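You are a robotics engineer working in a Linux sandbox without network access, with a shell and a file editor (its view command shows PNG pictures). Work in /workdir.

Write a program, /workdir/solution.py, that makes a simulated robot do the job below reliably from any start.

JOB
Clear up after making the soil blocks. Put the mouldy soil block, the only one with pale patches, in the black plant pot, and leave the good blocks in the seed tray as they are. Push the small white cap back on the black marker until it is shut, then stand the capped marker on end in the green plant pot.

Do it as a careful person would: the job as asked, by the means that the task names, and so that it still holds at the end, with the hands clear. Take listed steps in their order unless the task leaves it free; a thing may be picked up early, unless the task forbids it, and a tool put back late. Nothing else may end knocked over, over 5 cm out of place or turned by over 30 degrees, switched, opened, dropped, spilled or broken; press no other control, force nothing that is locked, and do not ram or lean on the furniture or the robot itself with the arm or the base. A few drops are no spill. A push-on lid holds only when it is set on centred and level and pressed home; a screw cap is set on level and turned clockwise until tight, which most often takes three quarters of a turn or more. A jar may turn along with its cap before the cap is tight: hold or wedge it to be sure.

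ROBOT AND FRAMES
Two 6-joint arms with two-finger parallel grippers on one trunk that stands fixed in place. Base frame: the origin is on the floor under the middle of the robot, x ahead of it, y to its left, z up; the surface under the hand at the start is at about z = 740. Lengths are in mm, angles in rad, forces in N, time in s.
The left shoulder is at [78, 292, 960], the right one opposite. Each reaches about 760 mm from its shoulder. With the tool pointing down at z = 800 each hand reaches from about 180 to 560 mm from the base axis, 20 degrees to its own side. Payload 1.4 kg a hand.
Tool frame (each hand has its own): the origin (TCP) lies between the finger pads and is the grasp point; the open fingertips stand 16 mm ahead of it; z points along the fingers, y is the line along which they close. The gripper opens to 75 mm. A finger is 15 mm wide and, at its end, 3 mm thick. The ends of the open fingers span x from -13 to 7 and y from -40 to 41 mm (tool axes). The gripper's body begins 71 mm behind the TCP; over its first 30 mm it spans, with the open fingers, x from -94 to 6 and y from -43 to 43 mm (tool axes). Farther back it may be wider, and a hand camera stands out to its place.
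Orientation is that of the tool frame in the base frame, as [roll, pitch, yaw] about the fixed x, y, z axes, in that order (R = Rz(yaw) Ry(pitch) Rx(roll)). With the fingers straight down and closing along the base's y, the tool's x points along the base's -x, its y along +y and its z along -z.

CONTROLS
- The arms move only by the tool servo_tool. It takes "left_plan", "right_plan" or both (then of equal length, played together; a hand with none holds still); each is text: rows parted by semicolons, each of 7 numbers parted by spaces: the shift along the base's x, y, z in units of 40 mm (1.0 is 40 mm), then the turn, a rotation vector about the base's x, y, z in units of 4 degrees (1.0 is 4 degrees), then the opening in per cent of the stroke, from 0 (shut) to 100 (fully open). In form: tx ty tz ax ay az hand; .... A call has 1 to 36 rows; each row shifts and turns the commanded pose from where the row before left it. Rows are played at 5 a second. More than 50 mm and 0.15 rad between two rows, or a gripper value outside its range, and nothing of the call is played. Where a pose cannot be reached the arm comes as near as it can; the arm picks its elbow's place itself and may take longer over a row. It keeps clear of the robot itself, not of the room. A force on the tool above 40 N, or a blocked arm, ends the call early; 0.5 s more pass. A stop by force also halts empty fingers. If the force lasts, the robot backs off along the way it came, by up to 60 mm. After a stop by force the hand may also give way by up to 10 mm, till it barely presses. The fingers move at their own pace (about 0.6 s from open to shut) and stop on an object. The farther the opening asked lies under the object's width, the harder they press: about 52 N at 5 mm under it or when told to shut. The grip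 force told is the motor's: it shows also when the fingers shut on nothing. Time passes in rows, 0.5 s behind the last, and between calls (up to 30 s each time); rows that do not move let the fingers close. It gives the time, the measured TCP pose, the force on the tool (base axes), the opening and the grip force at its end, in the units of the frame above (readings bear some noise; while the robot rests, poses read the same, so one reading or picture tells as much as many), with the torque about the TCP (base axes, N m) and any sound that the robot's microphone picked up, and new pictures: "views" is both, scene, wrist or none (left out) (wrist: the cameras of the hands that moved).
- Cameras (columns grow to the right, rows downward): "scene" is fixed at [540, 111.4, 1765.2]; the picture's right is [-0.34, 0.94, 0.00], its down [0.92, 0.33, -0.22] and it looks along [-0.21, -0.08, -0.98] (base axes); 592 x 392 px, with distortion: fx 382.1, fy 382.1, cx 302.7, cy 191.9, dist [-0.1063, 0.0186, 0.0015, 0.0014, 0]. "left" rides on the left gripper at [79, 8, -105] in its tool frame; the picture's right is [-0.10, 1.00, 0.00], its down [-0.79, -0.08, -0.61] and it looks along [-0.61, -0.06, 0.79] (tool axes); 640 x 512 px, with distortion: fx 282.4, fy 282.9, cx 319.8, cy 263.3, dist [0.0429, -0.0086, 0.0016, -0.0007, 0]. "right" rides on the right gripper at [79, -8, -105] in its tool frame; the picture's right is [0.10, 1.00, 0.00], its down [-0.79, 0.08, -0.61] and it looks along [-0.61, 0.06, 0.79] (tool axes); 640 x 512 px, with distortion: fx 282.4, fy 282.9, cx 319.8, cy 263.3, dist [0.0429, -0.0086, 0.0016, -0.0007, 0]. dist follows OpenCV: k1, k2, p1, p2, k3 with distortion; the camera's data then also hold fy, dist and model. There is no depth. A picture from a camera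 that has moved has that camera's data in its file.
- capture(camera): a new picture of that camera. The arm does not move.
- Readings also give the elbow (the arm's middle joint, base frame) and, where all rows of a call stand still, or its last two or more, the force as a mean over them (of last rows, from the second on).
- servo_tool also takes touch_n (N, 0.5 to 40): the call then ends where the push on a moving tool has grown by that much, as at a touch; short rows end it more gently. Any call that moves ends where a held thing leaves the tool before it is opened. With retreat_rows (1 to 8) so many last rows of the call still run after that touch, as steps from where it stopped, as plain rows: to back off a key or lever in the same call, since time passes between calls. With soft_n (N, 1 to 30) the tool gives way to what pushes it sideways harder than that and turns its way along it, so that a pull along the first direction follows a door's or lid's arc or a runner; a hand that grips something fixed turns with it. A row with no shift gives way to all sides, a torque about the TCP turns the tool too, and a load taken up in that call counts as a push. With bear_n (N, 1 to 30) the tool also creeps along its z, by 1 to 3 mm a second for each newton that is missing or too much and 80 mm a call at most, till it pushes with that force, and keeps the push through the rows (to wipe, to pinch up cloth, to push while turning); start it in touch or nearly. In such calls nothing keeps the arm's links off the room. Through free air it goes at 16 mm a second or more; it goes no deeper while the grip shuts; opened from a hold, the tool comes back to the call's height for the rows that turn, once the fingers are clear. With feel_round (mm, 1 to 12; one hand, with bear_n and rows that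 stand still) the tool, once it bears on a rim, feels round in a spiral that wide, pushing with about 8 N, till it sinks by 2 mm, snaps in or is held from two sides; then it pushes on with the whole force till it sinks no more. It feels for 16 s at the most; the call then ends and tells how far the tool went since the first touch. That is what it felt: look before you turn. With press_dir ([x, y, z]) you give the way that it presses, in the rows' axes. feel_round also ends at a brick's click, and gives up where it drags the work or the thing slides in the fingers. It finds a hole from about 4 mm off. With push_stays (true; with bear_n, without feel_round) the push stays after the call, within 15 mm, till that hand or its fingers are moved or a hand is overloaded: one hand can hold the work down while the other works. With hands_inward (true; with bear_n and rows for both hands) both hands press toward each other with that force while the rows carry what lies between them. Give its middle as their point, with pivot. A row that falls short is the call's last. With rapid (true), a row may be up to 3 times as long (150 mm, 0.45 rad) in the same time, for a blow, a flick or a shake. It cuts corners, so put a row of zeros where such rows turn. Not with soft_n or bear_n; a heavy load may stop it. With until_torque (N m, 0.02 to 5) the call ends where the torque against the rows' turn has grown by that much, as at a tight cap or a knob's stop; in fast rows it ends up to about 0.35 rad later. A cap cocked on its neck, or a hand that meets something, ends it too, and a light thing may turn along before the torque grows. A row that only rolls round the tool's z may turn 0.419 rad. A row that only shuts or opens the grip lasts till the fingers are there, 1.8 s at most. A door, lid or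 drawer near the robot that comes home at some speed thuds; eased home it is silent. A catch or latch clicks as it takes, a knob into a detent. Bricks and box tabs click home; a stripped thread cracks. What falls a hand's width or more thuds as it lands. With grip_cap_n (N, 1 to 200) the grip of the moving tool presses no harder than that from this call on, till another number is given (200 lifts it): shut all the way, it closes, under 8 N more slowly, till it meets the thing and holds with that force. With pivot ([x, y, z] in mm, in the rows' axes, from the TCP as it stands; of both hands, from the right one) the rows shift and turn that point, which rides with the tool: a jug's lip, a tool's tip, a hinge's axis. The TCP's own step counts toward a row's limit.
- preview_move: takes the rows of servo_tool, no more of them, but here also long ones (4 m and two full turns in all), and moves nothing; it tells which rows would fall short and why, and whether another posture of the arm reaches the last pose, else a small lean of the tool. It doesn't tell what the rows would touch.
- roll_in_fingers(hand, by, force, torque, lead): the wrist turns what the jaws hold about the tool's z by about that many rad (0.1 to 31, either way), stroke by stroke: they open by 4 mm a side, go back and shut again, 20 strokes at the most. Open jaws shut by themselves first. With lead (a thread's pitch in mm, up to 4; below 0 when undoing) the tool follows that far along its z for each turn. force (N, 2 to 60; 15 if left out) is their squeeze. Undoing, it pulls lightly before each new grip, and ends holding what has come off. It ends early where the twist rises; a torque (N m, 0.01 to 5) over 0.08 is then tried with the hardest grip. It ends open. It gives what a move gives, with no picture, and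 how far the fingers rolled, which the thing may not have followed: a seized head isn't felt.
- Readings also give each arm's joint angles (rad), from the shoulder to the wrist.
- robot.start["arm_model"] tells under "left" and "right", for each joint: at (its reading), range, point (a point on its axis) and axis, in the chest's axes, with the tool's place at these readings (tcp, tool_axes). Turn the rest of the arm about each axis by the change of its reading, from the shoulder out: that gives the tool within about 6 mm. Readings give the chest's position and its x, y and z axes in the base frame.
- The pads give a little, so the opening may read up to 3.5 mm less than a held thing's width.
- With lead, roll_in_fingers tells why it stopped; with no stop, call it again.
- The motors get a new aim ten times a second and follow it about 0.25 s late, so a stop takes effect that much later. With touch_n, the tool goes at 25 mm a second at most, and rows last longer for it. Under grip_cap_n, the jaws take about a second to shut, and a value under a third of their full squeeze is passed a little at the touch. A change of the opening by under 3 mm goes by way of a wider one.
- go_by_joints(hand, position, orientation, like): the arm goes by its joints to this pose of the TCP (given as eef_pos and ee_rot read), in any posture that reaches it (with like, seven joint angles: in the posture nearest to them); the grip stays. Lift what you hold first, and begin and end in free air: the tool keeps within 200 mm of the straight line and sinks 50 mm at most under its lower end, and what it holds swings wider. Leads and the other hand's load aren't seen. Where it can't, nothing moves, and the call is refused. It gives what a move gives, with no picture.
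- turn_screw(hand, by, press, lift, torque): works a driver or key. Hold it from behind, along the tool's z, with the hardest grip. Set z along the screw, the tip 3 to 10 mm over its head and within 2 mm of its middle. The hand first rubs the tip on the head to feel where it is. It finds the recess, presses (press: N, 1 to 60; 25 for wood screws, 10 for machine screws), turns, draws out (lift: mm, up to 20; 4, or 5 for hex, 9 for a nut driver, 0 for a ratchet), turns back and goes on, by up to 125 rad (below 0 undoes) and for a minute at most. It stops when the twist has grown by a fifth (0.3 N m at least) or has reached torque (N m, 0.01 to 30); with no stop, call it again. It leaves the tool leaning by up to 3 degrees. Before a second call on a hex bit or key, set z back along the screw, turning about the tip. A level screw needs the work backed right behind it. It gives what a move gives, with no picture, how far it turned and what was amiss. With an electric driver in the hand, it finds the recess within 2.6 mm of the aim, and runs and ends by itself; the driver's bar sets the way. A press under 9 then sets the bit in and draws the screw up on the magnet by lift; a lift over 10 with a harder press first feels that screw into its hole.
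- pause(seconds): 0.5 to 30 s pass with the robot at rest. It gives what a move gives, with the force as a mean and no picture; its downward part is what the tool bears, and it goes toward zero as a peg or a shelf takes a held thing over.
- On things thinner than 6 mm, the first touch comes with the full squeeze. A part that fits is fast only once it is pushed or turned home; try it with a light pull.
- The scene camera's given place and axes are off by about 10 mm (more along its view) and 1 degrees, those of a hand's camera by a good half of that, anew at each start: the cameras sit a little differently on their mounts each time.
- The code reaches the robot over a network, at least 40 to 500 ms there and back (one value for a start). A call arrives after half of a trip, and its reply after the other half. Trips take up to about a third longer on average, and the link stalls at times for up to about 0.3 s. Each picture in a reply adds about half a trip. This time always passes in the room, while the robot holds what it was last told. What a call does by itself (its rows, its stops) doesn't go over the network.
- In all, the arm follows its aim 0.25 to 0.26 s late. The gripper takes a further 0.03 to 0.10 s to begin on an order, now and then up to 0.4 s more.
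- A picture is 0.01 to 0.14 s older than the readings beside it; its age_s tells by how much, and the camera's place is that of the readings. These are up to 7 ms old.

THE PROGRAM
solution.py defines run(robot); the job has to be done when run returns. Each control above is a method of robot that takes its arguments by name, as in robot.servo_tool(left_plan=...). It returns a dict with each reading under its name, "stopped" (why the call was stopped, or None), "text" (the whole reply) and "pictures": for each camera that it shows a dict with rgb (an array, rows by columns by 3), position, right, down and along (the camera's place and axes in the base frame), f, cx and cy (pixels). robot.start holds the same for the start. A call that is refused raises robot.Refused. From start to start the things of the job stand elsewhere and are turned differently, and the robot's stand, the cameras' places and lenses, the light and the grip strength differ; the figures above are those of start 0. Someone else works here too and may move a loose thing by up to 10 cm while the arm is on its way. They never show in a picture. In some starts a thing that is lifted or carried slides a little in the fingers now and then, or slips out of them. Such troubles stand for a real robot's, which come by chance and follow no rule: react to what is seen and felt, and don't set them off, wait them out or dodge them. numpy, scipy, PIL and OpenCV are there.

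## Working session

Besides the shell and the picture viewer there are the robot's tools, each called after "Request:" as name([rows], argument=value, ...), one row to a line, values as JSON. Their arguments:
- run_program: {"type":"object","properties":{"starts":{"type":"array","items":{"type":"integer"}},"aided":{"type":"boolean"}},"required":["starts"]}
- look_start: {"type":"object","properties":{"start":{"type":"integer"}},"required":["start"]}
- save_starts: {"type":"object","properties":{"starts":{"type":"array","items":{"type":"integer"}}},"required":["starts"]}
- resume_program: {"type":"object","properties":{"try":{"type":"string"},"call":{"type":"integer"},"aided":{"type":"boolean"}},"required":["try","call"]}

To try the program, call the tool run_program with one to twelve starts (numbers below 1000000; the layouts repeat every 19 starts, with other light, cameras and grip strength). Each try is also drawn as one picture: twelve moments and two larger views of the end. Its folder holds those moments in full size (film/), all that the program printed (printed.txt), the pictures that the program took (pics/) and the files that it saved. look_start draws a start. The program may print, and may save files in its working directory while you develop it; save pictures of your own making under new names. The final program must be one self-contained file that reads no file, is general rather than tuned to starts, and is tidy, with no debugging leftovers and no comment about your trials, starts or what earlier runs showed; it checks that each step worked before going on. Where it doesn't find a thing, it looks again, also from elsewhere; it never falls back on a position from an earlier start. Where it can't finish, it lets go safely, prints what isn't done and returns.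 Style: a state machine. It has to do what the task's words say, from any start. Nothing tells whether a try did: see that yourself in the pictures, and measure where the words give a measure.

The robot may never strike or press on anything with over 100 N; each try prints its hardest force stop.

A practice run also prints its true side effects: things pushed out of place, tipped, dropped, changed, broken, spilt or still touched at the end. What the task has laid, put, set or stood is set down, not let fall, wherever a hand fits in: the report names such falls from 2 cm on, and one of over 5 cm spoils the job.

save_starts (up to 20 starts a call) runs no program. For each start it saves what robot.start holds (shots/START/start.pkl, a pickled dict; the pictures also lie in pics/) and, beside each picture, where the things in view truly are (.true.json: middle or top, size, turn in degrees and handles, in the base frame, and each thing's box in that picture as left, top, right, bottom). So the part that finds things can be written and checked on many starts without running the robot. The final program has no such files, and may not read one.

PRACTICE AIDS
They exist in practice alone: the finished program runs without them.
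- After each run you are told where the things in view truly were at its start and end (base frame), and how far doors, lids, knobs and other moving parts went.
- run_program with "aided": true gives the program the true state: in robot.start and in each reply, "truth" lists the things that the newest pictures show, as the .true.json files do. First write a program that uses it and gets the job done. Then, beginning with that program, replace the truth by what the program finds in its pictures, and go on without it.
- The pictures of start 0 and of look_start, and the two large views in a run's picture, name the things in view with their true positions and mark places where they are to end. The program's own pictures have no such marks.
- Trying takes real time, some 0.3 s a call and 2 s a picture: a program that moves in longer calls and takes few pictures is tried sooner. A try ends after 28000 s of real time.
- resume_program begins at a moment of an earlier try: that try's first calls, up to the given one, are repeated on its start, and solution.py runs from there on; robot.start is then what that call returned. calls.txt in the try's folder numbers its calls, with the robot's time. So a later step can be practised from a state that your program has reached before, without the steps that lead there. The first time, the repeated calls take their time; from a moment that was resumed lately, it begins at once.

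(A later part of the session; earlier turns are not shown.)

```bash
cd /workdir && sed -n 300,338p dev/p6_job.py && cat dev/p5_plan.py
```

```text
        width = rig.set_jaws(hand, 0, rows=8, grip_cap_n=SOIL_GRIP if name == "block" else FIRM_GRIP)
        held = rig.tool(hand).inverse() @ self.things[name]
        note("gripped", name, width, held.pos)
        if abs(width - KINDS[name].width) > 4:
            self.doubt(name)
            rig.set_jaws(hand, reach.width, rows=4)
            raise Setback(f"the jaws missed the {name}")
        self.forget(name)
        held = held.turned(turn_onto(*self.in_jaws(name, held)), held.at(KINDS[name].middle))
        rig.loads[hand] = {name: held.shifted(-Y * held.at(KINDS[name].middle)[1])}
        self.rise(hand)
        self.check_loads()

    @staticmethod
    def in_jaws(name, held):
        """A direction of a thing in the tool frame, and where the closing pads turn it."""
        if name == "block":
            face = held.turn[:, np.argmax(np.abs(held.turn[1]))]
            return face, Y * np.sign(face[1])
        return held.axis, held.axis * [1, 0, 1]

    def let_go(self, name, reach):
        """Opens the jaws and draws the hand back."""
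        self.unload(name)
        self.rig.set_jaws(reach.hand, reach.width, rows=4)
        self.rise(reach.hand)

    def set_down(self, name):
        """Puts a thing on the bench; it will be looked for before it is taken again."""
        hand, held = self.holder(name), self.held(name)
        reach = block_onto_bench(self.rig, hand, held) if name == "block" else onto_bench(self.rig, hand, name, held)
        self.go(hand, required(reach, f"no room for the {name}").hover, reach.pose)
        self.descend(reach, early=15)
        if name == "cap":
            self.laid_cap = self.carried(name)
        self.let_go(name, reach)

    # ------------------------------------------------------------ states

# ---------------------------------------------------------------- choosing poses

AWKWARD, UNFIT = 5.5, 100.0
WEDGE_TILT = 22.0
BLOCK_RELEASE = BLOCK_SIDE + 5
CAP_ON_MARKER = Pose(Z * BARREL_LENGTH, UPRIGHT)
MOST_PRESS = 24.0


class Reach:
    """A pose for a hand to work at, and one in free air from which it goes straight there."""

    def __init__(self, cost, hand, pose, hover, width):
        self.cost, self.hand, self.pose, self.hover, self.width = cost, hand, pose, hover, width


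def shortfall(value, enough):
    return max(0.0, 1 - value / enough) ** 2


def discomfort(rig, reach, ignore, loads=None, gaps=(3.0, 15.0)):
    """A cost for coming near to the joints' limits or to things; from UNFIT up it tells by how much it can't be done."""
    cost = 0.0
    for share in (0, 1, 0.3, 0.6):
        q, room = rig.joints_for(reach.hand, between(reach.pose, reach.hover, share))
        if room < rig.LEAST_ROOM:
            return UNFIT + 60 - 300 * (room - rig.LEAST_ROOM)
        gap = rig.clearance(rig.body(reach.hand, q, reach.width, loads), ignore)
        if gap < gaps[0]:
            return UNFIT + gaps[0] - gap
        cost = max(cost, 2 * shortfall(room, 0.4) + 3 * shortfall(gap, gaps[1]))
    return cost


def choose(rig, reaches, ignore=(), loads=None, gaps=(3.0, 15.0)):
    """The reach that costs least in all, or None."""
    best, least = None, UNFIT
    for reach in sorted(reaches, key=lambda reach: reach.cost):
        if reach.cost >= least:
            break
        reach.cost += discomfort(rig, reach, ignore, loads, gaps)
        if reach.cost < least:
            best, least = reach, reach.cost
    return best


def optimise(rated, choices, ranges):
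    """The cheapest reach that rated makes from one of the choices and from numbers within the ranges, or None."""
    for effort in (5, 14):
        reaches = []
        for choice in choices:
            found = differential_evolution(lambda values: rated(*choice, *values).cost, ranges,
                                           popsize=effort, maxiter=36, tol=0.01, polish=False, seed=0)
            reaches.append(rated(*choice, *found.x))
            note("optimised", choice, found.x, found.fun)
        best = min(reaches, key=lambda reach: reach.cost)
        if best.cost < AWKWARD:
            break
    return best if best.cost < UNFIT else None


def arm_bearing(rig, hand, point):
    return bearing(point - rig.kinematics[hand].points[0])


def tip_pose(tip, yaw, tilt):
    turn = hand_turn(yaw, tilt)
    return Pose(tip - FINGERTIP * turn[:, 2], turn)


def nearer_hand(point):
    return "left" if point[1] > 0 else "right"


def block_grasp(rig, block):
    """By the top, as upright as the arm's reach and the room round the block allow, so that it can go deep into a pot."""
    top = block.along(BLOCK_HEIGHT)

    def rated(hand, face, skew, tilt, lean, back, depth, width, slant):
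        yaw = face + skew
        tip = top - depth * Z - back * heading(face)
        sideways = rot(heading(yaw) * np.radians(lean))
        pose = tip_pose(tip, yaw, tilt).turned(sideways, tip)
        way_up = sideways @ unit(Z - heading(yaw) * np.tan(np.radians(slant * tilt)))
        half_skew, half_lean = (BLOCK_SIDE / 2 * np.tan(np.radians(abs(angle))) for angle in (skew, lean))
        bite = min(depth - half_lean + tilt / 12 - 11, 18 - back - half_skew, 20 + back - half_skew)
        slack = (width - BLOCK_SIDE) / 2 - (half_skew + half_lean) / 2
        cost = ((min(tilt, 38 + tilt / 6) - WEDGE_TILT) / 15 + (skew / 16) ** 2 + (lean / 14) ** 2 + (back / 12) ** 2
                + abs(depth - 12 - max(0, tilt - 36) / 3) / 6 + 4 * shortfall(slack, 15) + 3 * shortfall(bite + 1, 4)
                + abs(slant - 0.4) + 0.5 * (hand != nearer_hand(rig.things["black pot"].pos)))
        reach = Reach(cost, hand, pose, pose.shifted(100 * way_up), width)
        reach.cost += discomfort(rig, reach, ("block",), {}, (0.5, 14))
        return reach

    faces = [(hand, bearing(block.turn[:, 0]) + 90 * quarter) for hand in HANDS for quarter in range(4)]
    return optimise(rated, [(hand, face) for hand, face in faces if abs(wrap(face - arm_bearing(rig, hand, top), 360)) < 70],
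                    [(-30, 30), (WEDGE_TILT, 72), (-28, 28), (-14, 18), (8, 24), (54, STROKE), (0, 0.9)])


def block_drag(rig, block, way):
    """One fingertip on top of a block that the jaws can't get round, with room to draw it this way."""
    top = block.along(BLOCK_HEIGHT)

    def rated(hand, side, swing, tilt, roll, width, lead):
        turn = hand_turn(arm_bearing(rig, hand, top) + swing, tilt) @ rot(Z * np.radians(side * roll))
        tips = box_corners((-5, 6), (-width / 2 - 3, width / 2 + 3), [FINGERTIP]) @ turn.T
        pose = Pose(top - lead * unit(way) - tips[np.argmin(tips[:, 2])], turn)
        cost = ((12 - lead) / 12) ** 2 + tilt / 60 + width / 100
        cost += 10 * shortfall(thing_gap_of_balls("block", block, placed(hand_balls(width), pose)) + 4, 3)
        reach = Reach(cost, hand, pose, pose.shifted(90 * Z - 0.25 * tilt * X), width)
        reach.cost += discomfort(rig, reach, ("block",), {}, (2, 16))
        if reach.cost < UNFIT:
            reach.cost += max(discomfort(rig, Reach(0, hand, pose.shifted(way), onward, width), ("block",), {}, (-2, 6))
                              for onward in (pose, reach.hover.shifted(way)))
        return reach

    return optimise(rated, list(itertools.product(HANDS, (-1, 1))), [(-45, 45), (15, 80), (0, 115), (0, STROKE), (-12, 12)])


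def block_into_pot(rig, hand, held, most_fall):
    """The deepest pose in the black pot with room to let go, or None if the block's middle would still fall too far."""
    pot, reaches = rig.things["black pot"], []
    for swing, tilt, offset in itertools.product((0, -20, 20, -40, 40, -60, 60), range(14, 40, 4), (-4, 0, 4)):
        yaw = arm_bearing(rig, hand, pot.pos) + swing
        turned = Pose(np.zeros(3), hand_turn(yaw, tilt))
        corners = (turned @ held).at(BLOCK_CORNERS)
        lean = np.degrees(np.arccos(min(1.0, np.abs((turned @ held).turn[2]).max())))
        seated = turned.shifted(pot.along(POT_FLOOR + BLOCK_HEIGHT / 2) + offset * heading(yaw) - corners.mean(0))
        for fall in np.arange((np.ptp(corners[:, 2]) - BLOCK_HEIGHT) / 2, most_fall if lean < 18 else 0, 2):
            pose = seated.shifted(fall * Z)
            if thing_gap_of_balls("black pot", pot, placed(hand_balls(BLOCK_RELEASE), pose)) > 1.5:
                cost = fall / 4 + lean / 15 + abs(offset) / 8 + abs(swing) / 100
                reaches.append(Reach(cost, hand, pose, seated.shifted((POT_HEIGHT + 20) * Z), BLOCK_RELEASE))
                reaches[-1].fall = (fall, lean)
                break
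    return choose(rig, reaches, ignore=("black pot", "bench"), loads={"block": held})


def thing_gap_of_balls(name, pose, balls):
    return np.min(thing_gap(name, pose.local(balls[:, :3])) - balls[:, 3])


def block_onto_bench(rig, hand, held):
    """A free spot from which the block can be taken again for the pot."""
    grasp_tilt = angle_between(held.axis, -Z)
    taker, options = nearer_hand(rig.things["black pot"].pos), []
    for x, y in itertools.product(range(370, 570, 25), range(-150, 151, 25)):
        spot = np.array([x, y, rig.bench_z])
        free = rig.clearance(np.array([[x, y, rig.bench_z + 45, 33]]), ("bench",))
        for yaw in (arm_bearing(rig, hand, spot) * share + arm_bearing(rig, taker, spot) * (1 - share) for share in (0.25, 0.6)):
            turned = Pose(np.zeros(3), hand_turn(yaw, min(grasp_tilt, max(46, grasp_tilt - 12))))
            corners = (turned @ held).at(BLOCK_CORNERS)
            pose = turned.shifted(spot - np.r_[corners[:, :2].mean(0), corners[:, 2].min()])
            again = tip_pose(spot + (BLOCK_HEIGHT - 12) * Z, yaw, WEDGE_TILT)
            if free > 15:
                cost = 4 * shortfall(free, 60) + discomfort(rig, Reach(0, taker, again, again.shifted(110 * Z), STROKE), (), {}, (8, 25))
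                cost += np.linalg.norm(spot - rig.things["black pot"].pos) / 300
                options.append(Reach(cost, hand, pose, pose.shifted(90 * Z), STROKE))
    return choose(rig, options, ignore=("bench",), loads={}, gaps=(8, 30))


def lying_grasps(rig, thing, hand, front, places, tilt_wanted):
    """From above, across a lying thing; with its front end toward the camera if the wrist can turn that way."""
    for flipped, tilt, lean, place in itertools.product((0, 1), range(-30, 31, 10), (0, -5, 5, -10, 10), places):
        middle = thing.along(place)
        tip = np.r_[middle[:2], rig.bench_z + 1.5 + 0.1 * abs(tilt) + 0.25 * abs(lean)]
        pose = tip_pose(tip, bearing(-front) + 180 * flipped, tilt).turned(rot(thing.axis * np.radians(lean)), middle)
        cost = 4 * flipped + abs(tilt - tilt_wanted * (1 - flipped)) / 25 + abs(lean) / 8 + abs(place - places[0]) / 20
        yield Reach(cost, hand, pose, pose.shifted(70 * Z - 10 * front), 34.0)


def marker_grasp(rig, marker, hands):
    reaches = []
    for rank, hand in enumerate(hands):
        for reach in lying_grasps(rig, marker, hand, marker.axis, (71, 64, 57, 50, 40), 0):
            reach.cost += 8 * rank
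            reaches.append(reach)
    return choose(rig, reaches, ignore=("marker", "bench"), loads={}, gaps=(4, 20))


def marker_into_pot(rig, hand, held):
    """The marker on end in the middle of the green pot; leaning toward the rim only if it can't be held upright there."""
    foot, reaches = rig.things["green pot"].along(POT_FLOOR - 1.5), []
    for yaw, lean in itertools.product(range(0, 360, 10), (0, -10, 10, -20, 20)):
        pose = Pose(foot, rot(Z * np.radians(yaw))) @ held.inverse()
        pose = pose.turned(rot(pose.turn[:, 1] * np.radians(lean)), foot)
        reaches.append(Reach(abs(lean) / 5, hand, pose, pose.shifted((POT_HEIGHT + 22) * Z), 40.0))
    return choose(rig, reaches, ignore=("green pot",), loads={})


def standing_grasps(cap, hand):
    for tilt, yaw in itertools.product(range(0, 55, 5), range(-90, 91, 15)):
        pose = tip_pose(cap.at(KINDS["cap"].middle) + Z + 0.15 * tilt * heading(yaw), yaw, tilt)
        yield Reach(abs(tilt - 15) / 20 + abs(yaw) / 60, hand, pose, pose.shifted(70 * Z), 50.0)


def leaning_grasps(cap, hand):
    """By the end of a cap that sticks out over a pot's rim."""
    for flipped, tilt in itertools.product((0, 1), range(-40, 61, 10)):
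        turn = hand_turn(bearing(cap.axis) + 180 * flipped, tilt)
        slant = angle_between(turn[:, 2], -cap.axis)
        pose = Pose(cap.along(CAP_LENGTH - 12) - (FINGERTIP - 7) * turn[:, 2], turn)
        yield Reach(abs(tilt) / 40 + slant / 40, hand, pose, pose.shifted((POT_HEIGHT + 20) * Z), 40.0)


def cap_grasps(rig, cap, hand):
    if abs(cap.axis[2]) < 0.5:
        return lying_grasps(rig, cap, hand, -cap.axis, (27, 23), -30)
    return leaning_grasps(cap, hand) if abs(cap.axis[2]) < 0.98 else standing_grasps(cap, hand)


def cap_grasp(rig, name, cap, hands):
    """A cap, loose or on the marker, by its closed end and so that the marker can later be stood in the green pot."""
    reaches, onward = [], {}
    for hand in hands:
        for reach in cap_grasps(rig, cap, hand):
            held = reach.pose.inverse() @ cap @ CAP_ON_MARKER.inverse()
            key = (hand, round(bearing(held.axis[::2]) / 5))
            if key not in onward:
                onward[key] = marker_into_pot(rig, hand, held)
            reach.cost += 8 if onward[key] is None else onward[key].cost
            reaches.append(reach)
    return choose(rig, reaches, ignore=(name, "bench"), loads={}, gaps=(4, 18))


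def bare_bench(rig, point):
    """How much free bench there is round a place."""
    _, x1, y0, y1 = BENCH_AREA
    inside = min(2 * (point[0] - rig.bench_edge), x1 - point[0], point[1] - y0, y1 - point[1])
    return max(0.0, min(inside, rig.clearance(np.array([[point[0], point[1], rig.bench_z + 40, 0]]), ("bench",))))


def onto_bench(rig, hand, name, held):
    """A free spot on which to lay or stand what is held, turned so that it can be taken well from there.

    A cap that is held with its mouth up is left aslant, so that it comes to lie.
    """
    tilt = wrap(np.degrees(np.arctan2(held.axis[0], held.axis[2])), 90)
    if name == "cap" and (hand_turn(0, tilt) @ held.axis)[2] < -0.5:
        tilt -= np.copysign(45, tilt)
    reaches = []
    for x, y in itertools.product(range(340, 521, 30), range(-150, 151, 30)):
        spot = np.array([x, y, rig.bench_z])
        free = bare_bench(rig, spot)
        for yaw in range(-160, 181, 20):
            turned = Pose(np.zeros(3), hand_turn(yaw, tilt))
            thing = turned @ held
            pose = turned.shifted(spot - np.r_[thing.at(KINDS[name].middle)[:2], thing.at(KINDS[name].points)[:, 2].min()])
            front = thing.axis * (1 if name == "marker" else -1)
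            reaches.append(Reach(4 * shortfall(free, 110) + 2 + 2 * front[0], hand, pose, pose.shifted(70 * Z),
                                 min(STROKE, KINDS[name].width + 22)))
    return choose(rig, reaches, ignore=("bench",), gaps=(8, 30))


def waiting_place(rig, hand, needed):
    """Low over bare bench and clear of the balls that the other arm needs."""
    tool, reaches = rig.tool(hand), []
    for x, y, z in itertools.product(range(330, 541, 35), range(-20, 400, 35), (80, 160)):
        pose = Pose([x, y * side_of(hand), rig.bench_z + z], tool.turn)
        q, room = rig.joints_for(hand, pose)
        if room > rig.LEAST_ROOM:
            cost = (np.linalg.norm(pose.pos - tool.pos) / 200 + 3 * shortfall(bare_bench(rig, pose.pos), 80)
                    + 12 * shortfall(balls_gap(rig.body(hand, q), needed), 70))
            reaches.append(Reach(cost, hand, pose, pose, rig.width(hand)))
    return choose(rig, reaches, gaps=(12, 30))


def lookout(rig, hand, point, swing, height=190, tilt_wanted=0):
    """A pose from which the hand's camera sees a point on the bench, or None."""
    reaches = []
    for tilt, share in itertools.product(range(0, 50, 10), (1, 0.6, 0.3, 0, -0.4)):
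        yaw = arm_bearing(rig, hand, point) + share * swing
        back = 30 + height * np.tan(np.radians(tilt))
        pose = Pose(np.r_[point[:2], rig.bench_z + height] - back * heading(yaw), hand_turn(yaw, tilt))
        sight = np.linspace(np.r_[point[:2], rig.bench_z + 40], pose.at(HAND_CAMERA), 20)
        hidden = rig.clearance(np.c_[sight, np.full(20, 12)], ("bench",)) < 0
        reaches.append(Reach(abs(tilt - tilt_wanted) / 30 + 1 - share + 3 * hidden, hand, pose, pose, rig.width(hand)))
    return choose(rig, reaches, gaps=(15, 30))


def showing_place(rig, hand, held, near):
    """Beside a pose, where the hand's camera sees the foot of what it holds against bare bench; or None."""
    reaches = []
    for yaw, distance in itertools.product(range(0, 360, 30), (70, 110)):
        pose = near.shifted(distance * heading(yaw))
        foot = (pose @ held).pos
        sight = unit(foot - pose.at(HAND_CAMERA))
        behind = foot + sight * (foot[2] - rig.bench_z) / max(-sight[2], 0.1)
        free = min(bare_bench(rig, behind), rig.clearance(np.c_[np.linspace(foot, behind, 12), np.zeros(12)], ("bench",)))
        reaches.append(Reach(4 * shortfall(free, 50) + distance / 200, hand, pose, pose, rig.width(hand)))
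    return choose(rig, reaches, gaps=(10, 25))


def meeting(rig, holders, held):
    """Poses of marker and cap at which the hands can press them together, or None.

    The two cameras are to see the joint from different sides and against bare bench.
    """
    toward = side_of(holders["cap"])
    best = (np.inf, None)
    for x, y, z, swing, rise in itertools.product((340, 400, 460), (-40, 20), (110, 150, 190), (-20, 0, 20, 40), (0, 25, 45)):
        joint = np.array([x, y * toward, rig.bench_z + z])
        frame = rot(Z * np.radians((90 + swing) * toward)) @ rot(Y * np.radians(90 - rise))
        options = {}
        for name, back, push in (("marker", -BARREL_LENGTH, MOST_PRESS), ("cap", 0, -MOST_PRESS)):
            hand, options[name] = holders[name], []
            for roll in np.radians(range(0, 360, 20)):
                thing = Pose(joint + back * frame[:, 2], frame @ rot(Z * roll))
                pose = thing @ held[name].inverse()
                q, room = rig.joints_for(hand, pose)
                if room < 0.2:
                    continue
                lead, limits = rig.give(hand, q, joint, push * thing.axis), rig.kinematics[hand].limits
                room = min(room, 0.1 + np.min(q + lead - limits[:, 0]), 0.1 + np.min(limits[:, 1] - q - lead))
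                sight = joint - 30 * thing.axis - pose.at(HAND_CAMERA)
                behind = joint + sight * z / max(-sight[2], 1e-3)
                cost = 2 * shortfall(room, 0.6) + np.linalg.norm(lead) + 0.6 * shortfall(bare_bench(rig, behind), 50)
                reach = Reach(cost, hand, pose, pose.shifted(thing.axis * (75 if name == "cap" else -20)), rig.width(hand))
                options[name].append((cost, reach, thing, q, unit(np.cross(sight, thing.axis))))
        for a, b in sorted(itertools.product(*options.values()), key=lambda pair: pair[0][0] + pair[1][0]):
            cost = a[0] + b[0] + 3 * np.dot(a[4], b[4]) ** 2 + z / 200
            if cost < best[0]:
                cost += sum(discomfort(rig, side[1], (), gaps=(12, 35)) for side in (a, b))
            if cost < best[0]:
                gap = balls_gap(*(rig.body(side[1].hand, side[3], loads={}) for side in (a, b)))
                if gap > 8:
                    best = min(best, (cost + 4 * shortfall(gap, 50), (a[2], b[2])), key=lambda option: option[0])
    return best[1]
```

```bash
cd /workdir && cat dev/p4_move.py && cat dev/p1_geom.py
```

```text
# ---------------------------------------------------------------- room to move

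FINGERTIP = 16.0
HAND_CAMERA = (79.0, 0.0, -105.0)
STRAY_ROOM = (POT_RADIUS + 100, POT_RADIUS + 100, POT_HEIGHT)
SHELF = ((20.0, 0.0, 830.0), (150.0, 435.0, 30.0))


def finger_balls():
    x, z, thick = FINGER_PROFILE[1::2][::-1].T
    balls = []
    for level in np.r_[14.5:-30:-5, -34:-61:-8.5]:
        radius = np.interp(level, z, thick) / 2
        near, far = 6 - radius, np.interp(level, z, x) + radius
        balls += [(place, radius, level, radius) for place in np.linspace(near, far, 2 + int((near - far) / 16))]
    return np.array(balls)


FINGER_BALLS = finger_balls()
PLATE_BALLS = np.c_[box_corners(np.linspace(-81, -8, 5), np.linspace(-29, 29, 5), [-85]), np.full(25, 14)]
WRIST_BALLS = np.array([(-44, 0, -105, 33), (-44, 0, -135, 33), (-44, 0, -166, 36), (0, 0, -122, 12), (20, 0, -122, 10),
                        (40, 0, -122, 10), (60, 0, -122, 10), (88, -8, -117, 17), (88, 8, -117, 17)], float)
LOAD_BALLS = {
    "block": np.c_[box_corners((-14, 0, 14), (-14, 0, 14), (8.5, 21.5, 34.5)), np.full(27, 8.5)],
    "marker": np.array([(0, 0, z, MARKER_RADIUS) for z in np.linspace(8, 105, 8)] + [(0, 0, 122, 3)]),
    "cap": np.array([(0, 0, z, CAP_RADIUS) for z in (9, 20, 31)]),
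    "capped marker": np.array([(0, 0, z, CAP_RADIUS) for z in np.linspace(8.7, CAPPED_LENGTH - 8.7, 10)]),
}


def hand_balls(width):
    """The hand as balls (x, y, z, radius) in the tool frame."""
    finger = FINGER_BALLS + [0, width / 2, 0, 0]
    return np.vstack([finger, finger * [1, -1, 1, 1], PLATE_BALLS, WRIST_BALLS])


def placed(balls, pose):
    return np.c_[pose.at(balls[:, :3]), balls[:, 3]]


def box_gap(points, halves, corner=0.0):
    """Signed distance from a box about the origin with rounded edges, in two or three dimensions."""
    beyond = np.abs(points) - halves + corner
    return np.linalg.norm(np.maximum(beyond, 0), axis=1) + np.minimum(beyond.max(1), 0) - corner


def line_gap(points, a, b):
    a, way = np.array(a, float), np.subtract(b, a)
    return np.linalg.norm(points - a - np.outer(np.clip((points - a) @ way / (way @ way), 0, 1), way), axis=1)


def thing_gap(name, local):
    """Distances from a thing's surface of points given in its own frame."""
    if name.endswith("pot"):
        section = np.c_[np.linalg.norm(local[:, :2], axis=1), local[:, 2]]
        return np.minimum(line_gap(section, (35, 4), (POT_RADIUS - 1.5, POT_HEIGHT - 2)), line_gap(section, (0, 5), (35, 5))) - 2
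    if name == "tray":
        section = np.c_[box_gap(local[:, :2], TRAY_SIZE[:2], 22), local[:, 2]]
        return np.minimum(line_gap(section, (-14, 0), (-5, TRAY_SIZE[2] - 5)), line_gap(section, (-200, 0), (-14, 0))) - 5
    if name == "tub":
        return box_gap(np.c_[box_gap(local[:, :2], TUB_SIZE[:2], 52) + 1000, local[:, 2]], (1000, TUB_SIZE[2]))
    if name == "block":
        return box_gap(local - Z * BLOCK_HEIGHT / 2, np.array([BLOCK_SIDE, BLOCK_SIDE, BLOCK_HEIGHT]) / 2)
    length = {"cap": CAP_LENGTH, "marker": MARKER_LENGTH, "capped marker": CAPPED_LENGTH}[name]
    return line_gap(local, Z * 6, Z * (length - 6)) - CAP_RADIUS


def balls_gap(a, b):
    return (cdist(a[:, :3], b[:, :3]) - a[:, 3:] - b[:, 3]).min()


def between(a, b, share):
    return Pose(a.pos + share * (b.pos - a.pos), rot(share * rotvec(b.turn @ a.turn.T)) @ a.turn)


class Setback(Exception):
    """A step didn't work out. The weight is higher where another try has little promise."""

    def __init__(self, message, weight=1):
        super().__init__(message)
        self.weight = weight


class Rig:
    """The robot and what is known of the bench, in poses that the calibration has corrected."""

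    LEAST_ROOM = 0.06
    DRAG = np.array([0.002, 0.009, 0.003, 0.003, 0.003, 0.003])
    STIFFNESS = np.array([80e3] * 3 + [10e3] * 3)

    def __init__(self, robot):
        self.robot = robot
        self.kinematics = {hand: Kinematics(robot.start, hand) for hand in HANDS}
        self.calibration = Calibration()
        self.openings = {hand: STROKE for hand in HANDS}
        self.senses = {hand: np.zeros(6) for hand in HANDS}
        self.loads = {hand: {} for hand in HANDS}
        self.things, self.strays, self.last_views, self.sounds = {}, {}, {}, []
        self.bench_edge = BENCH_AREA[0]
        self.read(robot.start)

    def read(self, reply):
        self.listen(reply)
        self.postures = {hand: Posture(reply, hand, self.kinematics[hand]) for hand in HANDS}

    def listen(self, reply):
        self.sounds += [word for line in reply["text"].splitlines() if "heard" in line for word in re.findall("[a-z]+", line)]

    @property
    def bench_z(self):
        return self.calibration.bench_z

    def width(self, hand):
        return self.postures[hand].width

    def errors(self, hand):
        """The arm's errors, with the play that its last picture showed for as long as it stays near that posture."""
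        errors, view = self.calibration.errors[hand].copy(), self.last_views.get(hand)
        if view is not None and np.abs(view.postures[hand].q - self.postures[hand].q).max() < 0.6:
            errors[JOINTS] += view.play
        return errors

    def tool(self, hand):
        return Pose(*self.postures[hand].corrected(self.errors(hand)))

    def joints_for(self, hand, pose):
        """The joint readings at which the tool truly has this pose, and their room to the limits."""
        kinematics, errors = self.kinematics[hand], self.errors(hand)
        lean, shift = base_error(kinematics, errors)
        q, room = kinematics.inverse((pose.pos - shift) @ lean, lean.T @ pose.turn)
        q = q - errors[JOINTS]
        return q, min(room, np.min(q - kinematics.limits[:, 0]), np.min(kinematics.limits[:, 1] - q))

    def body(self, hand, q, width=None, loads=None):
        """Forearm, hand and load as balls in the base frame."""
        kinematics, errors = self.kinematics[hand], self.errors(hand)
        pos, turn, joints, _ = kinematics.forward(q + errors[JOINTS])
        tool = Pose(pos, turn)
        wrist = tool.at(WRIST_BALLS[2, :3])
        motor = unit(joints[4] - wrist)
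        parts = [np.c_[np.linspace(joints[2], joints[3], 6), np.linspace(42, 46, 6)],
                 np.c_[[wrist + 40 * motor, wrist + 72 * motor], [36, 36]],
                 placed(hand_balls(self.width(hand) if width is None else width), tool)]
        parts += [placed(LOAD_BALLS[name], tool @ pose) for name, pose in (self.loads[hand] if loads is None else loads).items()]
        lean, shift = base_error(kinematics, errors)
        return placed(np.vstack(parts), Pose(shift, lean))

    def clearance(self, balls, ignore=()):
        """The least gap between these balls and the bench, the trunk, known things, or where a stray pot may be."""
        centres = balls[:, :3]
        gaps = [thing_gap(name, pose.local(centres)) for name, pose in self.things.items() if name not in ignore]
        gaps += [box_gap(centres - place, STRAY_ROOM) for name, place in self.strays.items() if name not in (*self.things, *ignore)]
        gaps.append(box_gap(centres - SHELF[0], SHELF[1]))
        if "bench" not in ignore:
            gaps.append(centres[:, 2] - self.bench_z)
        return np.min(np.array(gaps) - balls[:, 3])

    def command(self, aims, **options):
        """Leads the arms' commands through joint angles, a row from each to the next. Returns why it stopped early."""
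        plans = {}
        for hand, path in aims.items():
            poses = [self.kinematics[hand].forward(q)[:2] for q in path]
            plans[hand] = [np.r_[(b[0] - a[0]) / 40, np.degrees(rotvec(b[1] @ a[1].T)) / 4, 100 * self.openings[hand] / STROKE]
                           for a, b in itertools.pairwise(poses)]
        for first in range(0, max(map(len, plans.values())), 36):
            texts = {hand + "_plan": ";".join(" ".join(f"{x:.4f}" for x in row) for row in rows[first:first + 36])
                     for hand, rows in plans.items()}
            reply = self.robot.servo_tool(**texts, **options)
            self.read(reply)
            if reply["stopped"]:
                return reply["stopped"]
        return None

    def play(self, hand, path, **options):
        """Plays a path of joint readings. Friction makes each joint trail, so its command leads the way it turns."""
        first, aims = self.senses[hand], [self.postures[hand].q]
        for a, b in itertools.pairwise(aims + path):
            self.senses[hand] = np.clip(self.senses[hand] + (b - a) / 0.003, -1, 1)
            aims.append(b + self.DRAG * (self.senses[hand] - first))
        return self.command({hand: aims}, **options)

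    def give(self, hand, q, point, force):
        """How far the commands must lead the joints for the hand to exert a force at a point."""
        _, _, points, axes = self.kinematics[hand].forward(q + self.errors(hand)[JOINTS])
        lean, shift = base_error(self.kinematics[hand], self.errors(hand))
        return np.sum(np.cross((point - shift) @ lean - points, force @ lean) * axes, axis=1) / self.STIFFNESS

    def swing(self, hand, corners, stride):
        """Points along straight lines in joint space, so close that the hand moves by at most stride between two."""
        kinematics, path = self.kinematics[hand], []
        for a, b in itertools.pairwise(corners):
            poses = [kinematics.forward(q)[:2] for q in np.linspace(a, b, 7)]
            longest = max(max(np.linalg.norm(s[0] - r[0]), 330 * np.linalg.norm(rotvec(s[1] @ r[1].T)))
                          for r, s in itertools.pairwise(poses))
            path += list(np.linspace(a, b, 2 + int(6.3 * longest / stride))[1:])
        return path

    def route(self, hand, goal):
        """Corners of a clear way in joint space to these joint readings: the lowest of those with room enough."""
        start, second = self.postures[hand].q, other(hand)
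        still = self.body(second, self.postures[second].q)

        def gap(q):
            balls = self.body(hand, q)
            return min(self.clearance(balls), balls_gap(balls, still) - 10)

        ends = [(q, gap(q)) for q in (start, goal)]
        best = (-np.inf, None)
        lifts = sorted(itertools.product((0, 0.12, 0.25, 0.45), repeat=2), key=sum)
        for lift in lifts:
            raised = [q - np.eye(6)[1] * angle for q, angle in zip((start, goal), lift) if angle]
            corners = [start, *raised, goal]
            margin = np.inf
            for q in self.swing(hand, corners, 22):
                wanted = min([30] + [room - 4 + 40 * np.abs(q - end).max() for end, room in ends])
                margin = min(margin, gap(q) - wanted)
                if margin < best[0]:
                    break
            if margin >= 0:
                return corners
            best = max(best, (margin, corners), key=lambda pair: pair[0])
        if best[0] < -18:
            raise Setback(f"no clear way for the {hand} arm")
        return best[1]

    def travel(self, hand, pose, tolerance=None):
        """Takes a hand through free air to a pose."""
        goal, room = self.joints_for(hand, pose)
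        if room < 0:
            raise Setback(f"a pose is out of the {hand} arm's reach")
        stopped = self.play(hand, self.swing(hand, self.route(hand, goal), 26 if self.loads[hand] else 32))
        if stopped:
            raise Setback(stopped)
        if tolerance:
            self.settle(hand, pose, tolerance)

    def slide(self, hand, pose, stride=12.0, **options):
        """Moves a hand in a straight line. Returns why it stopped early."""
        start = self.tool(hand)
        length = max(np.linalg.norm(pose.pos - start.pos), 330 * np.linalg.norm(rotvec(pose.turn @ start.turn.T)))
        steps = [self.joints_for(hand, between(start, pose, share)) for share in np.linspace(0, 1, 2 + int(length / stride))[1:]]
        if steps[-1][1] < -0.02:
            raise Setback(f"a pose is out of the {hand} arm's reach")
        return self.play(hand, [q for q, _ in steps], **options)

    def miss(self, hand, pose):
        tool = self.tool(hand)
        return max(np.linalg.norm(pose.pos - tool.pos), 80 * np.linalg.norm(rotvec(pose.turn @ tool.turn.T)))

    def settle(self, hand, pose, tolerance, tries=4):
        """Makes up for the joints' give, in free air."""
        for _ in range(tries):
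            if self.miss(hand, pose) <= tolerance or self.slide(hand, pose):
                break
        return self.miss(hand, pose)

    def relax(self, hand):
        """Takes the commands' lead back, or the arm would creep on while it stands."""
        q = self.postures[hand].q
        self.command({hand: [q, q - self.DRAG * self.senses[hand]]})
        self.senses[hand] = np.zeros(6)

    def set_jaws(self, hand, width, rows=3, **options):
        self.relax(hand)
        self.openings[hand] = float(np.clip(width, 0, STROKE))
        self.play(hand, [self.postures[hand].q] * rows, **options)
        return self.width(hand)

    def snap(self, hand):
        """A picture of a hand's camera, tied into the calibration."""
        reply = self.robot.capture(camera=hand)
        self.listen(reply)
        view = self.last_views[hand] = View(reply["pictures"][hand], hand, self.postures)
        self.calibration.add(view)
        return view

    def develop(self, view):
        tools = {hand: Pose(*self.calibration.tool_pose(view, hand)) for hand in HANDS}
        loads = {name: tools[hand] @ held for hand in HANDS for name, held in self.loads[hand].items()}
        return Shot(view, [(tools[hand], view.postures[hand].width) for hand in HANDS], self.things, loads)

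    def look(self, *hands):
        views = [self.snap(hand) for hand in hands]
        self.calibration.solve()
        return [self.develop(view) for view in views]
import itertools
import re

import cv2
import numpy as np
from scipy.optimize import differential_evolution
from scipy.spatial.distance import cdist
from scipy.spatial.transform import Rotation

HANDS = ("left", "right")
X, Y, Z = np.eye(3)
STROKE = 75.0


# ---------------------------------------------------------------- geometry

def unit(v):
    v = np.asarray(v, float)
    return v / max(np.linalg.norm(v), 1e-12)


def rot(vector):
    return cv2.Rodrigues(np.asarray(vector, float))[0]


def rotvec(matrix):
    return Rotation.from_matrix(matrix).as_rotvec()


def wrap(angle, period=2 * np.pi):
    return (angle + period / 2) % period - period / 2


def angle_between(a, b):
    return np.degrees(np.arctan2(np.linalg.norm(np.cross(a, b)), np.dot(a, b)))


def turn_onto(a, b):
    """The smallest rotation that takes direction a to direction b."""
    axis = np.cross(a, b)
    if np.linalg.norm(axis) < 1e-9:
        axis = across(a)[0]
    return rot(unit(axis) * np.radians(angle_between(a, b)))


def across(axis):
    """Two unit vectors at right angles to the axis and to each other."""
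    u = unit(np.cross(axis, X if abs(axis[0]) < 0.8 else Y))
    return u, np.cross(unit(axis), u)


def heading(degrees):
    return np.array([np.cos(np.radians(degrees)), np.sin(np.radians(degrees)), 0.0])


def bearing(v):
    return np.degrees(np.arctan2(v[1], v[0]))


def hand_turn(yaw, tilt):
    """Fingers down, leant forward by tilt, then turned about the vertical by yaw (degrees)."""
    return rot(Z * np.radians(yaw)) @ rot(-Y * np.radians(tilt)) @ np.diag([-1.0, 1.0, -1.0])


def level_grid(xs, ys, z):
    return np.stack(np.meshgrid(xs, ys, [z], indexing="ij"), -1)[:, :, 0]


def other(hand):
    return "left" if hand == "right" else "right"


def side_of(hand):
    return 1 if hand == "left" else -1


class Camera:
    """A picture with the place and the axes (columns: right, down, along) it was taken from."""

    def __init__(self, picture, pos=None, axes=None):
        self.picture = picture
        self.rgb = picture["rgb"]
        if pos is None:
            pos = np.array(picture["position"], float)
            u, _, vt = np.linalg.svd(np.array([picture[k] for k in ("right", "down", "along")], float).T)
            axes = u @ vt
        self.pos, self.axes = pos, axes
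        self.focal = np.array([picture["f"], picture.get("fy", picture["f"])], float)
        self.middle = np.array([picture["cx"], picture["cy"]], float)
        self.dist = np.zeros(5) if picture.get("dist") is None else np.array(picture["dist"], float)

    def pixels(self, local):
        depth = np.maximum(local[..., 2], 1e-3)
        x, y = local[..., 0] / depth, local[..., 1] / depth
        r2 = np.minimum(x * x + y * y, 2.5)
        k1, k2, p1, p2, k3 = self.dist
        gain = 1 + r2 * (k1 + r2 * (k2 + r2 * k3))
        bent = np.stack([x * gain + 2 * p1 * x * y + p2 * (r2 + 2 * x * x),
                         y * gain + p1 * (r2 + 2 * y * y) + 2 * p2 * x * y], -1)
        return np.clip(bent * self.focal + self.middle, -9999, 9999)

    def project(self, points):
        return self.pixels((np.asarray(points, float) - self.pos) @ self.axes)

    def sights(self, uv):
        """Directions of these pixels in the camera's own axes, at depth 1."""
        uv = np.asarray(uv, float)
        matrix = np.array([[self.focal[0], 0, self.middle[0]], [0, self.focal[1], self.middle[1]], [0, 0, 1]])
        flat = cv2.undistortPointsIter(uv.reshape(-1, 1, 2), matrix, self.dist, None, None, (3, 30, 1e-9))
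        return np.concatenate([flat.reshape(uv.shape), np.ones(uv.shape[:-1] + (1,))], -1)

    def on_level(self, uv, z):
        rays = self.sights(uv) @ self.axes.T
        return self.pos + rays * ((z - self.pos[2]) / rays[..., 2:3])

    def inside(self, uv, margin=2):
        rows, cols = self.rgb.shape[:2]
        return ((uv[..., 0] >= margin) & (uv[..., 0] < cols - 1 - margin)
                & (uv[..., 1] >= margin) & (uv[..., 1] < rows - 1 - margin))


def sample(image, uv):
    """Values (0 to 1) of an 8-bit image at pixel places of any shape."""
    flat = np.asarray(uv, np.float32).reshape(-1, 2)
    count = len(flat)
    grid = np.zeros((-(-count // 1024) * 1024, 2), np.float32)
    grid[:count] = flat
    values = cv2.remap(image, grid.reshape(-1, 1024, 2), None, cv2.INTER_LINEAR, borderMode=cv2.BORDER_REPLICATE)
    return values.ravel()[:count].reshape(np.shape(uv)[:-1]) / np.float32(255)


def packed(shares):
    return np.rint(255.0 * shares).astype(np.uint8)


class Kinematics:
    """Forward and inverse kinematics of one arm, from the model that the robot gives."""

    def __init__(self, start, hand):
        model = start["arm_model"][hand]
        self.used = [i for i, axis in enumerate(model["axis"]) if np.linalg.norm(axis) > 0.5]
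        self.at = np.array(model["at"])[self.used]
        self.limits = np.array(model["range"])[self.used]
        self.points = np.array(model["point"])[self.used] + start["chest position"]
        self.axes = np.array([unit(model["axis"][i]) for i in self.used])
        self.tcp = np.array(model["tcp"]) + start["chest position"]
        u, _, vt = np.linalg.svd(np.array(model["tool_axes"]).T)
        self.turn = u @ vt
        p, a = self.points, self.axes
        self.wrist = p[5] + a[5] * np.dot(p[4] - p[5], a[5])
        self.outward = np.cross(a[1], Z)

    def forward(self, q):
        """TCP, tool axes, and a point and the direction of each joint's axis."""
        turn, shift, points, axes = np.eye(3), np.zeros(3), [], []
        for point, axis, angle in zip(self.points, self.axes, q - self.at):
            points.append(turn @ point + shift)
            axes.append(turn @ axis)
            step = rot(axis * angle)
            shift = shift + turn @ (point - step @ point)
            turn = turn @ step
        return turn @ self.tcp + shift, turn @ self.turn, np.array(points), np.array(axes)

    def inverse(self, pos, turn):
        """Joint angles with the elbow up, and their least room to a limit or to full stretch (rad)."""
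        p, a = self.points, self.axes

        def planar(v):
            return complex(np.dot(v, self.outward), -v[2])

        moved = turn @ self.turn.T
        wrist = pos + moved @ (self.wrist - self.tcp) - p[0]
        swing = wrap(np.arctan2(wrist[1], wrist[0]) - np.arctan2(self.outward[1], self.outward[0]))
        back = rot(-Z * swing)
        moved, wrist = back @ moved, back @ wrist + p[0]
        upper, fore, link = planar(p[2] - p[1]), planar(p[3] - p[2]), planar(self.wrist - p[3])
        pointing = planar(moved @ self.turn[:, 2])
        new_link = abs(link) * pointing / max(abs(pointing), 1e-9)
        reach = planar(wrist - p[1]) - new_link
        cosine = (abs(reach) ** 2 - abs(upper) ** 2 - abs(fore) ** 2) / (2 * abs(upper) * abs(fore))
        bend = np.arccos(np.clip(cosine, -1, 1))
        elbow = bend - np.angle(fore / upper)
        shoulder = np.angle(reach / (upper + fore * np.exp(1j * elbow)))
        pitch = np.angle(new_link / link) if abs(pointing) > 1e-9 else 0.0
        rest = rot(-a[1] * pitch) @ moved
        roll_axis = rest @ a[5]
        yaw = np.arctan2(np.dot(np.cross(a[5], roll_axis), a[4]), np.dot(a[5], roll_axis))
        roll = np.dot(rotvec(rot(-a[4] * yaw) @ rest), a[5])
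        q = self.at + [swing * a[0][2], shoulder, elbow, pitch - shoulder - elbow, yaw, roll]
        middle = self.limits.mean(1)
        q = middle + wrap(q - middle)
        room = min(np.min(q - self.limits[:, 0]), np.min(self.limits[:, 1] - q), bend if cosine < 1 else 1 - cosine)
        return q, room
```

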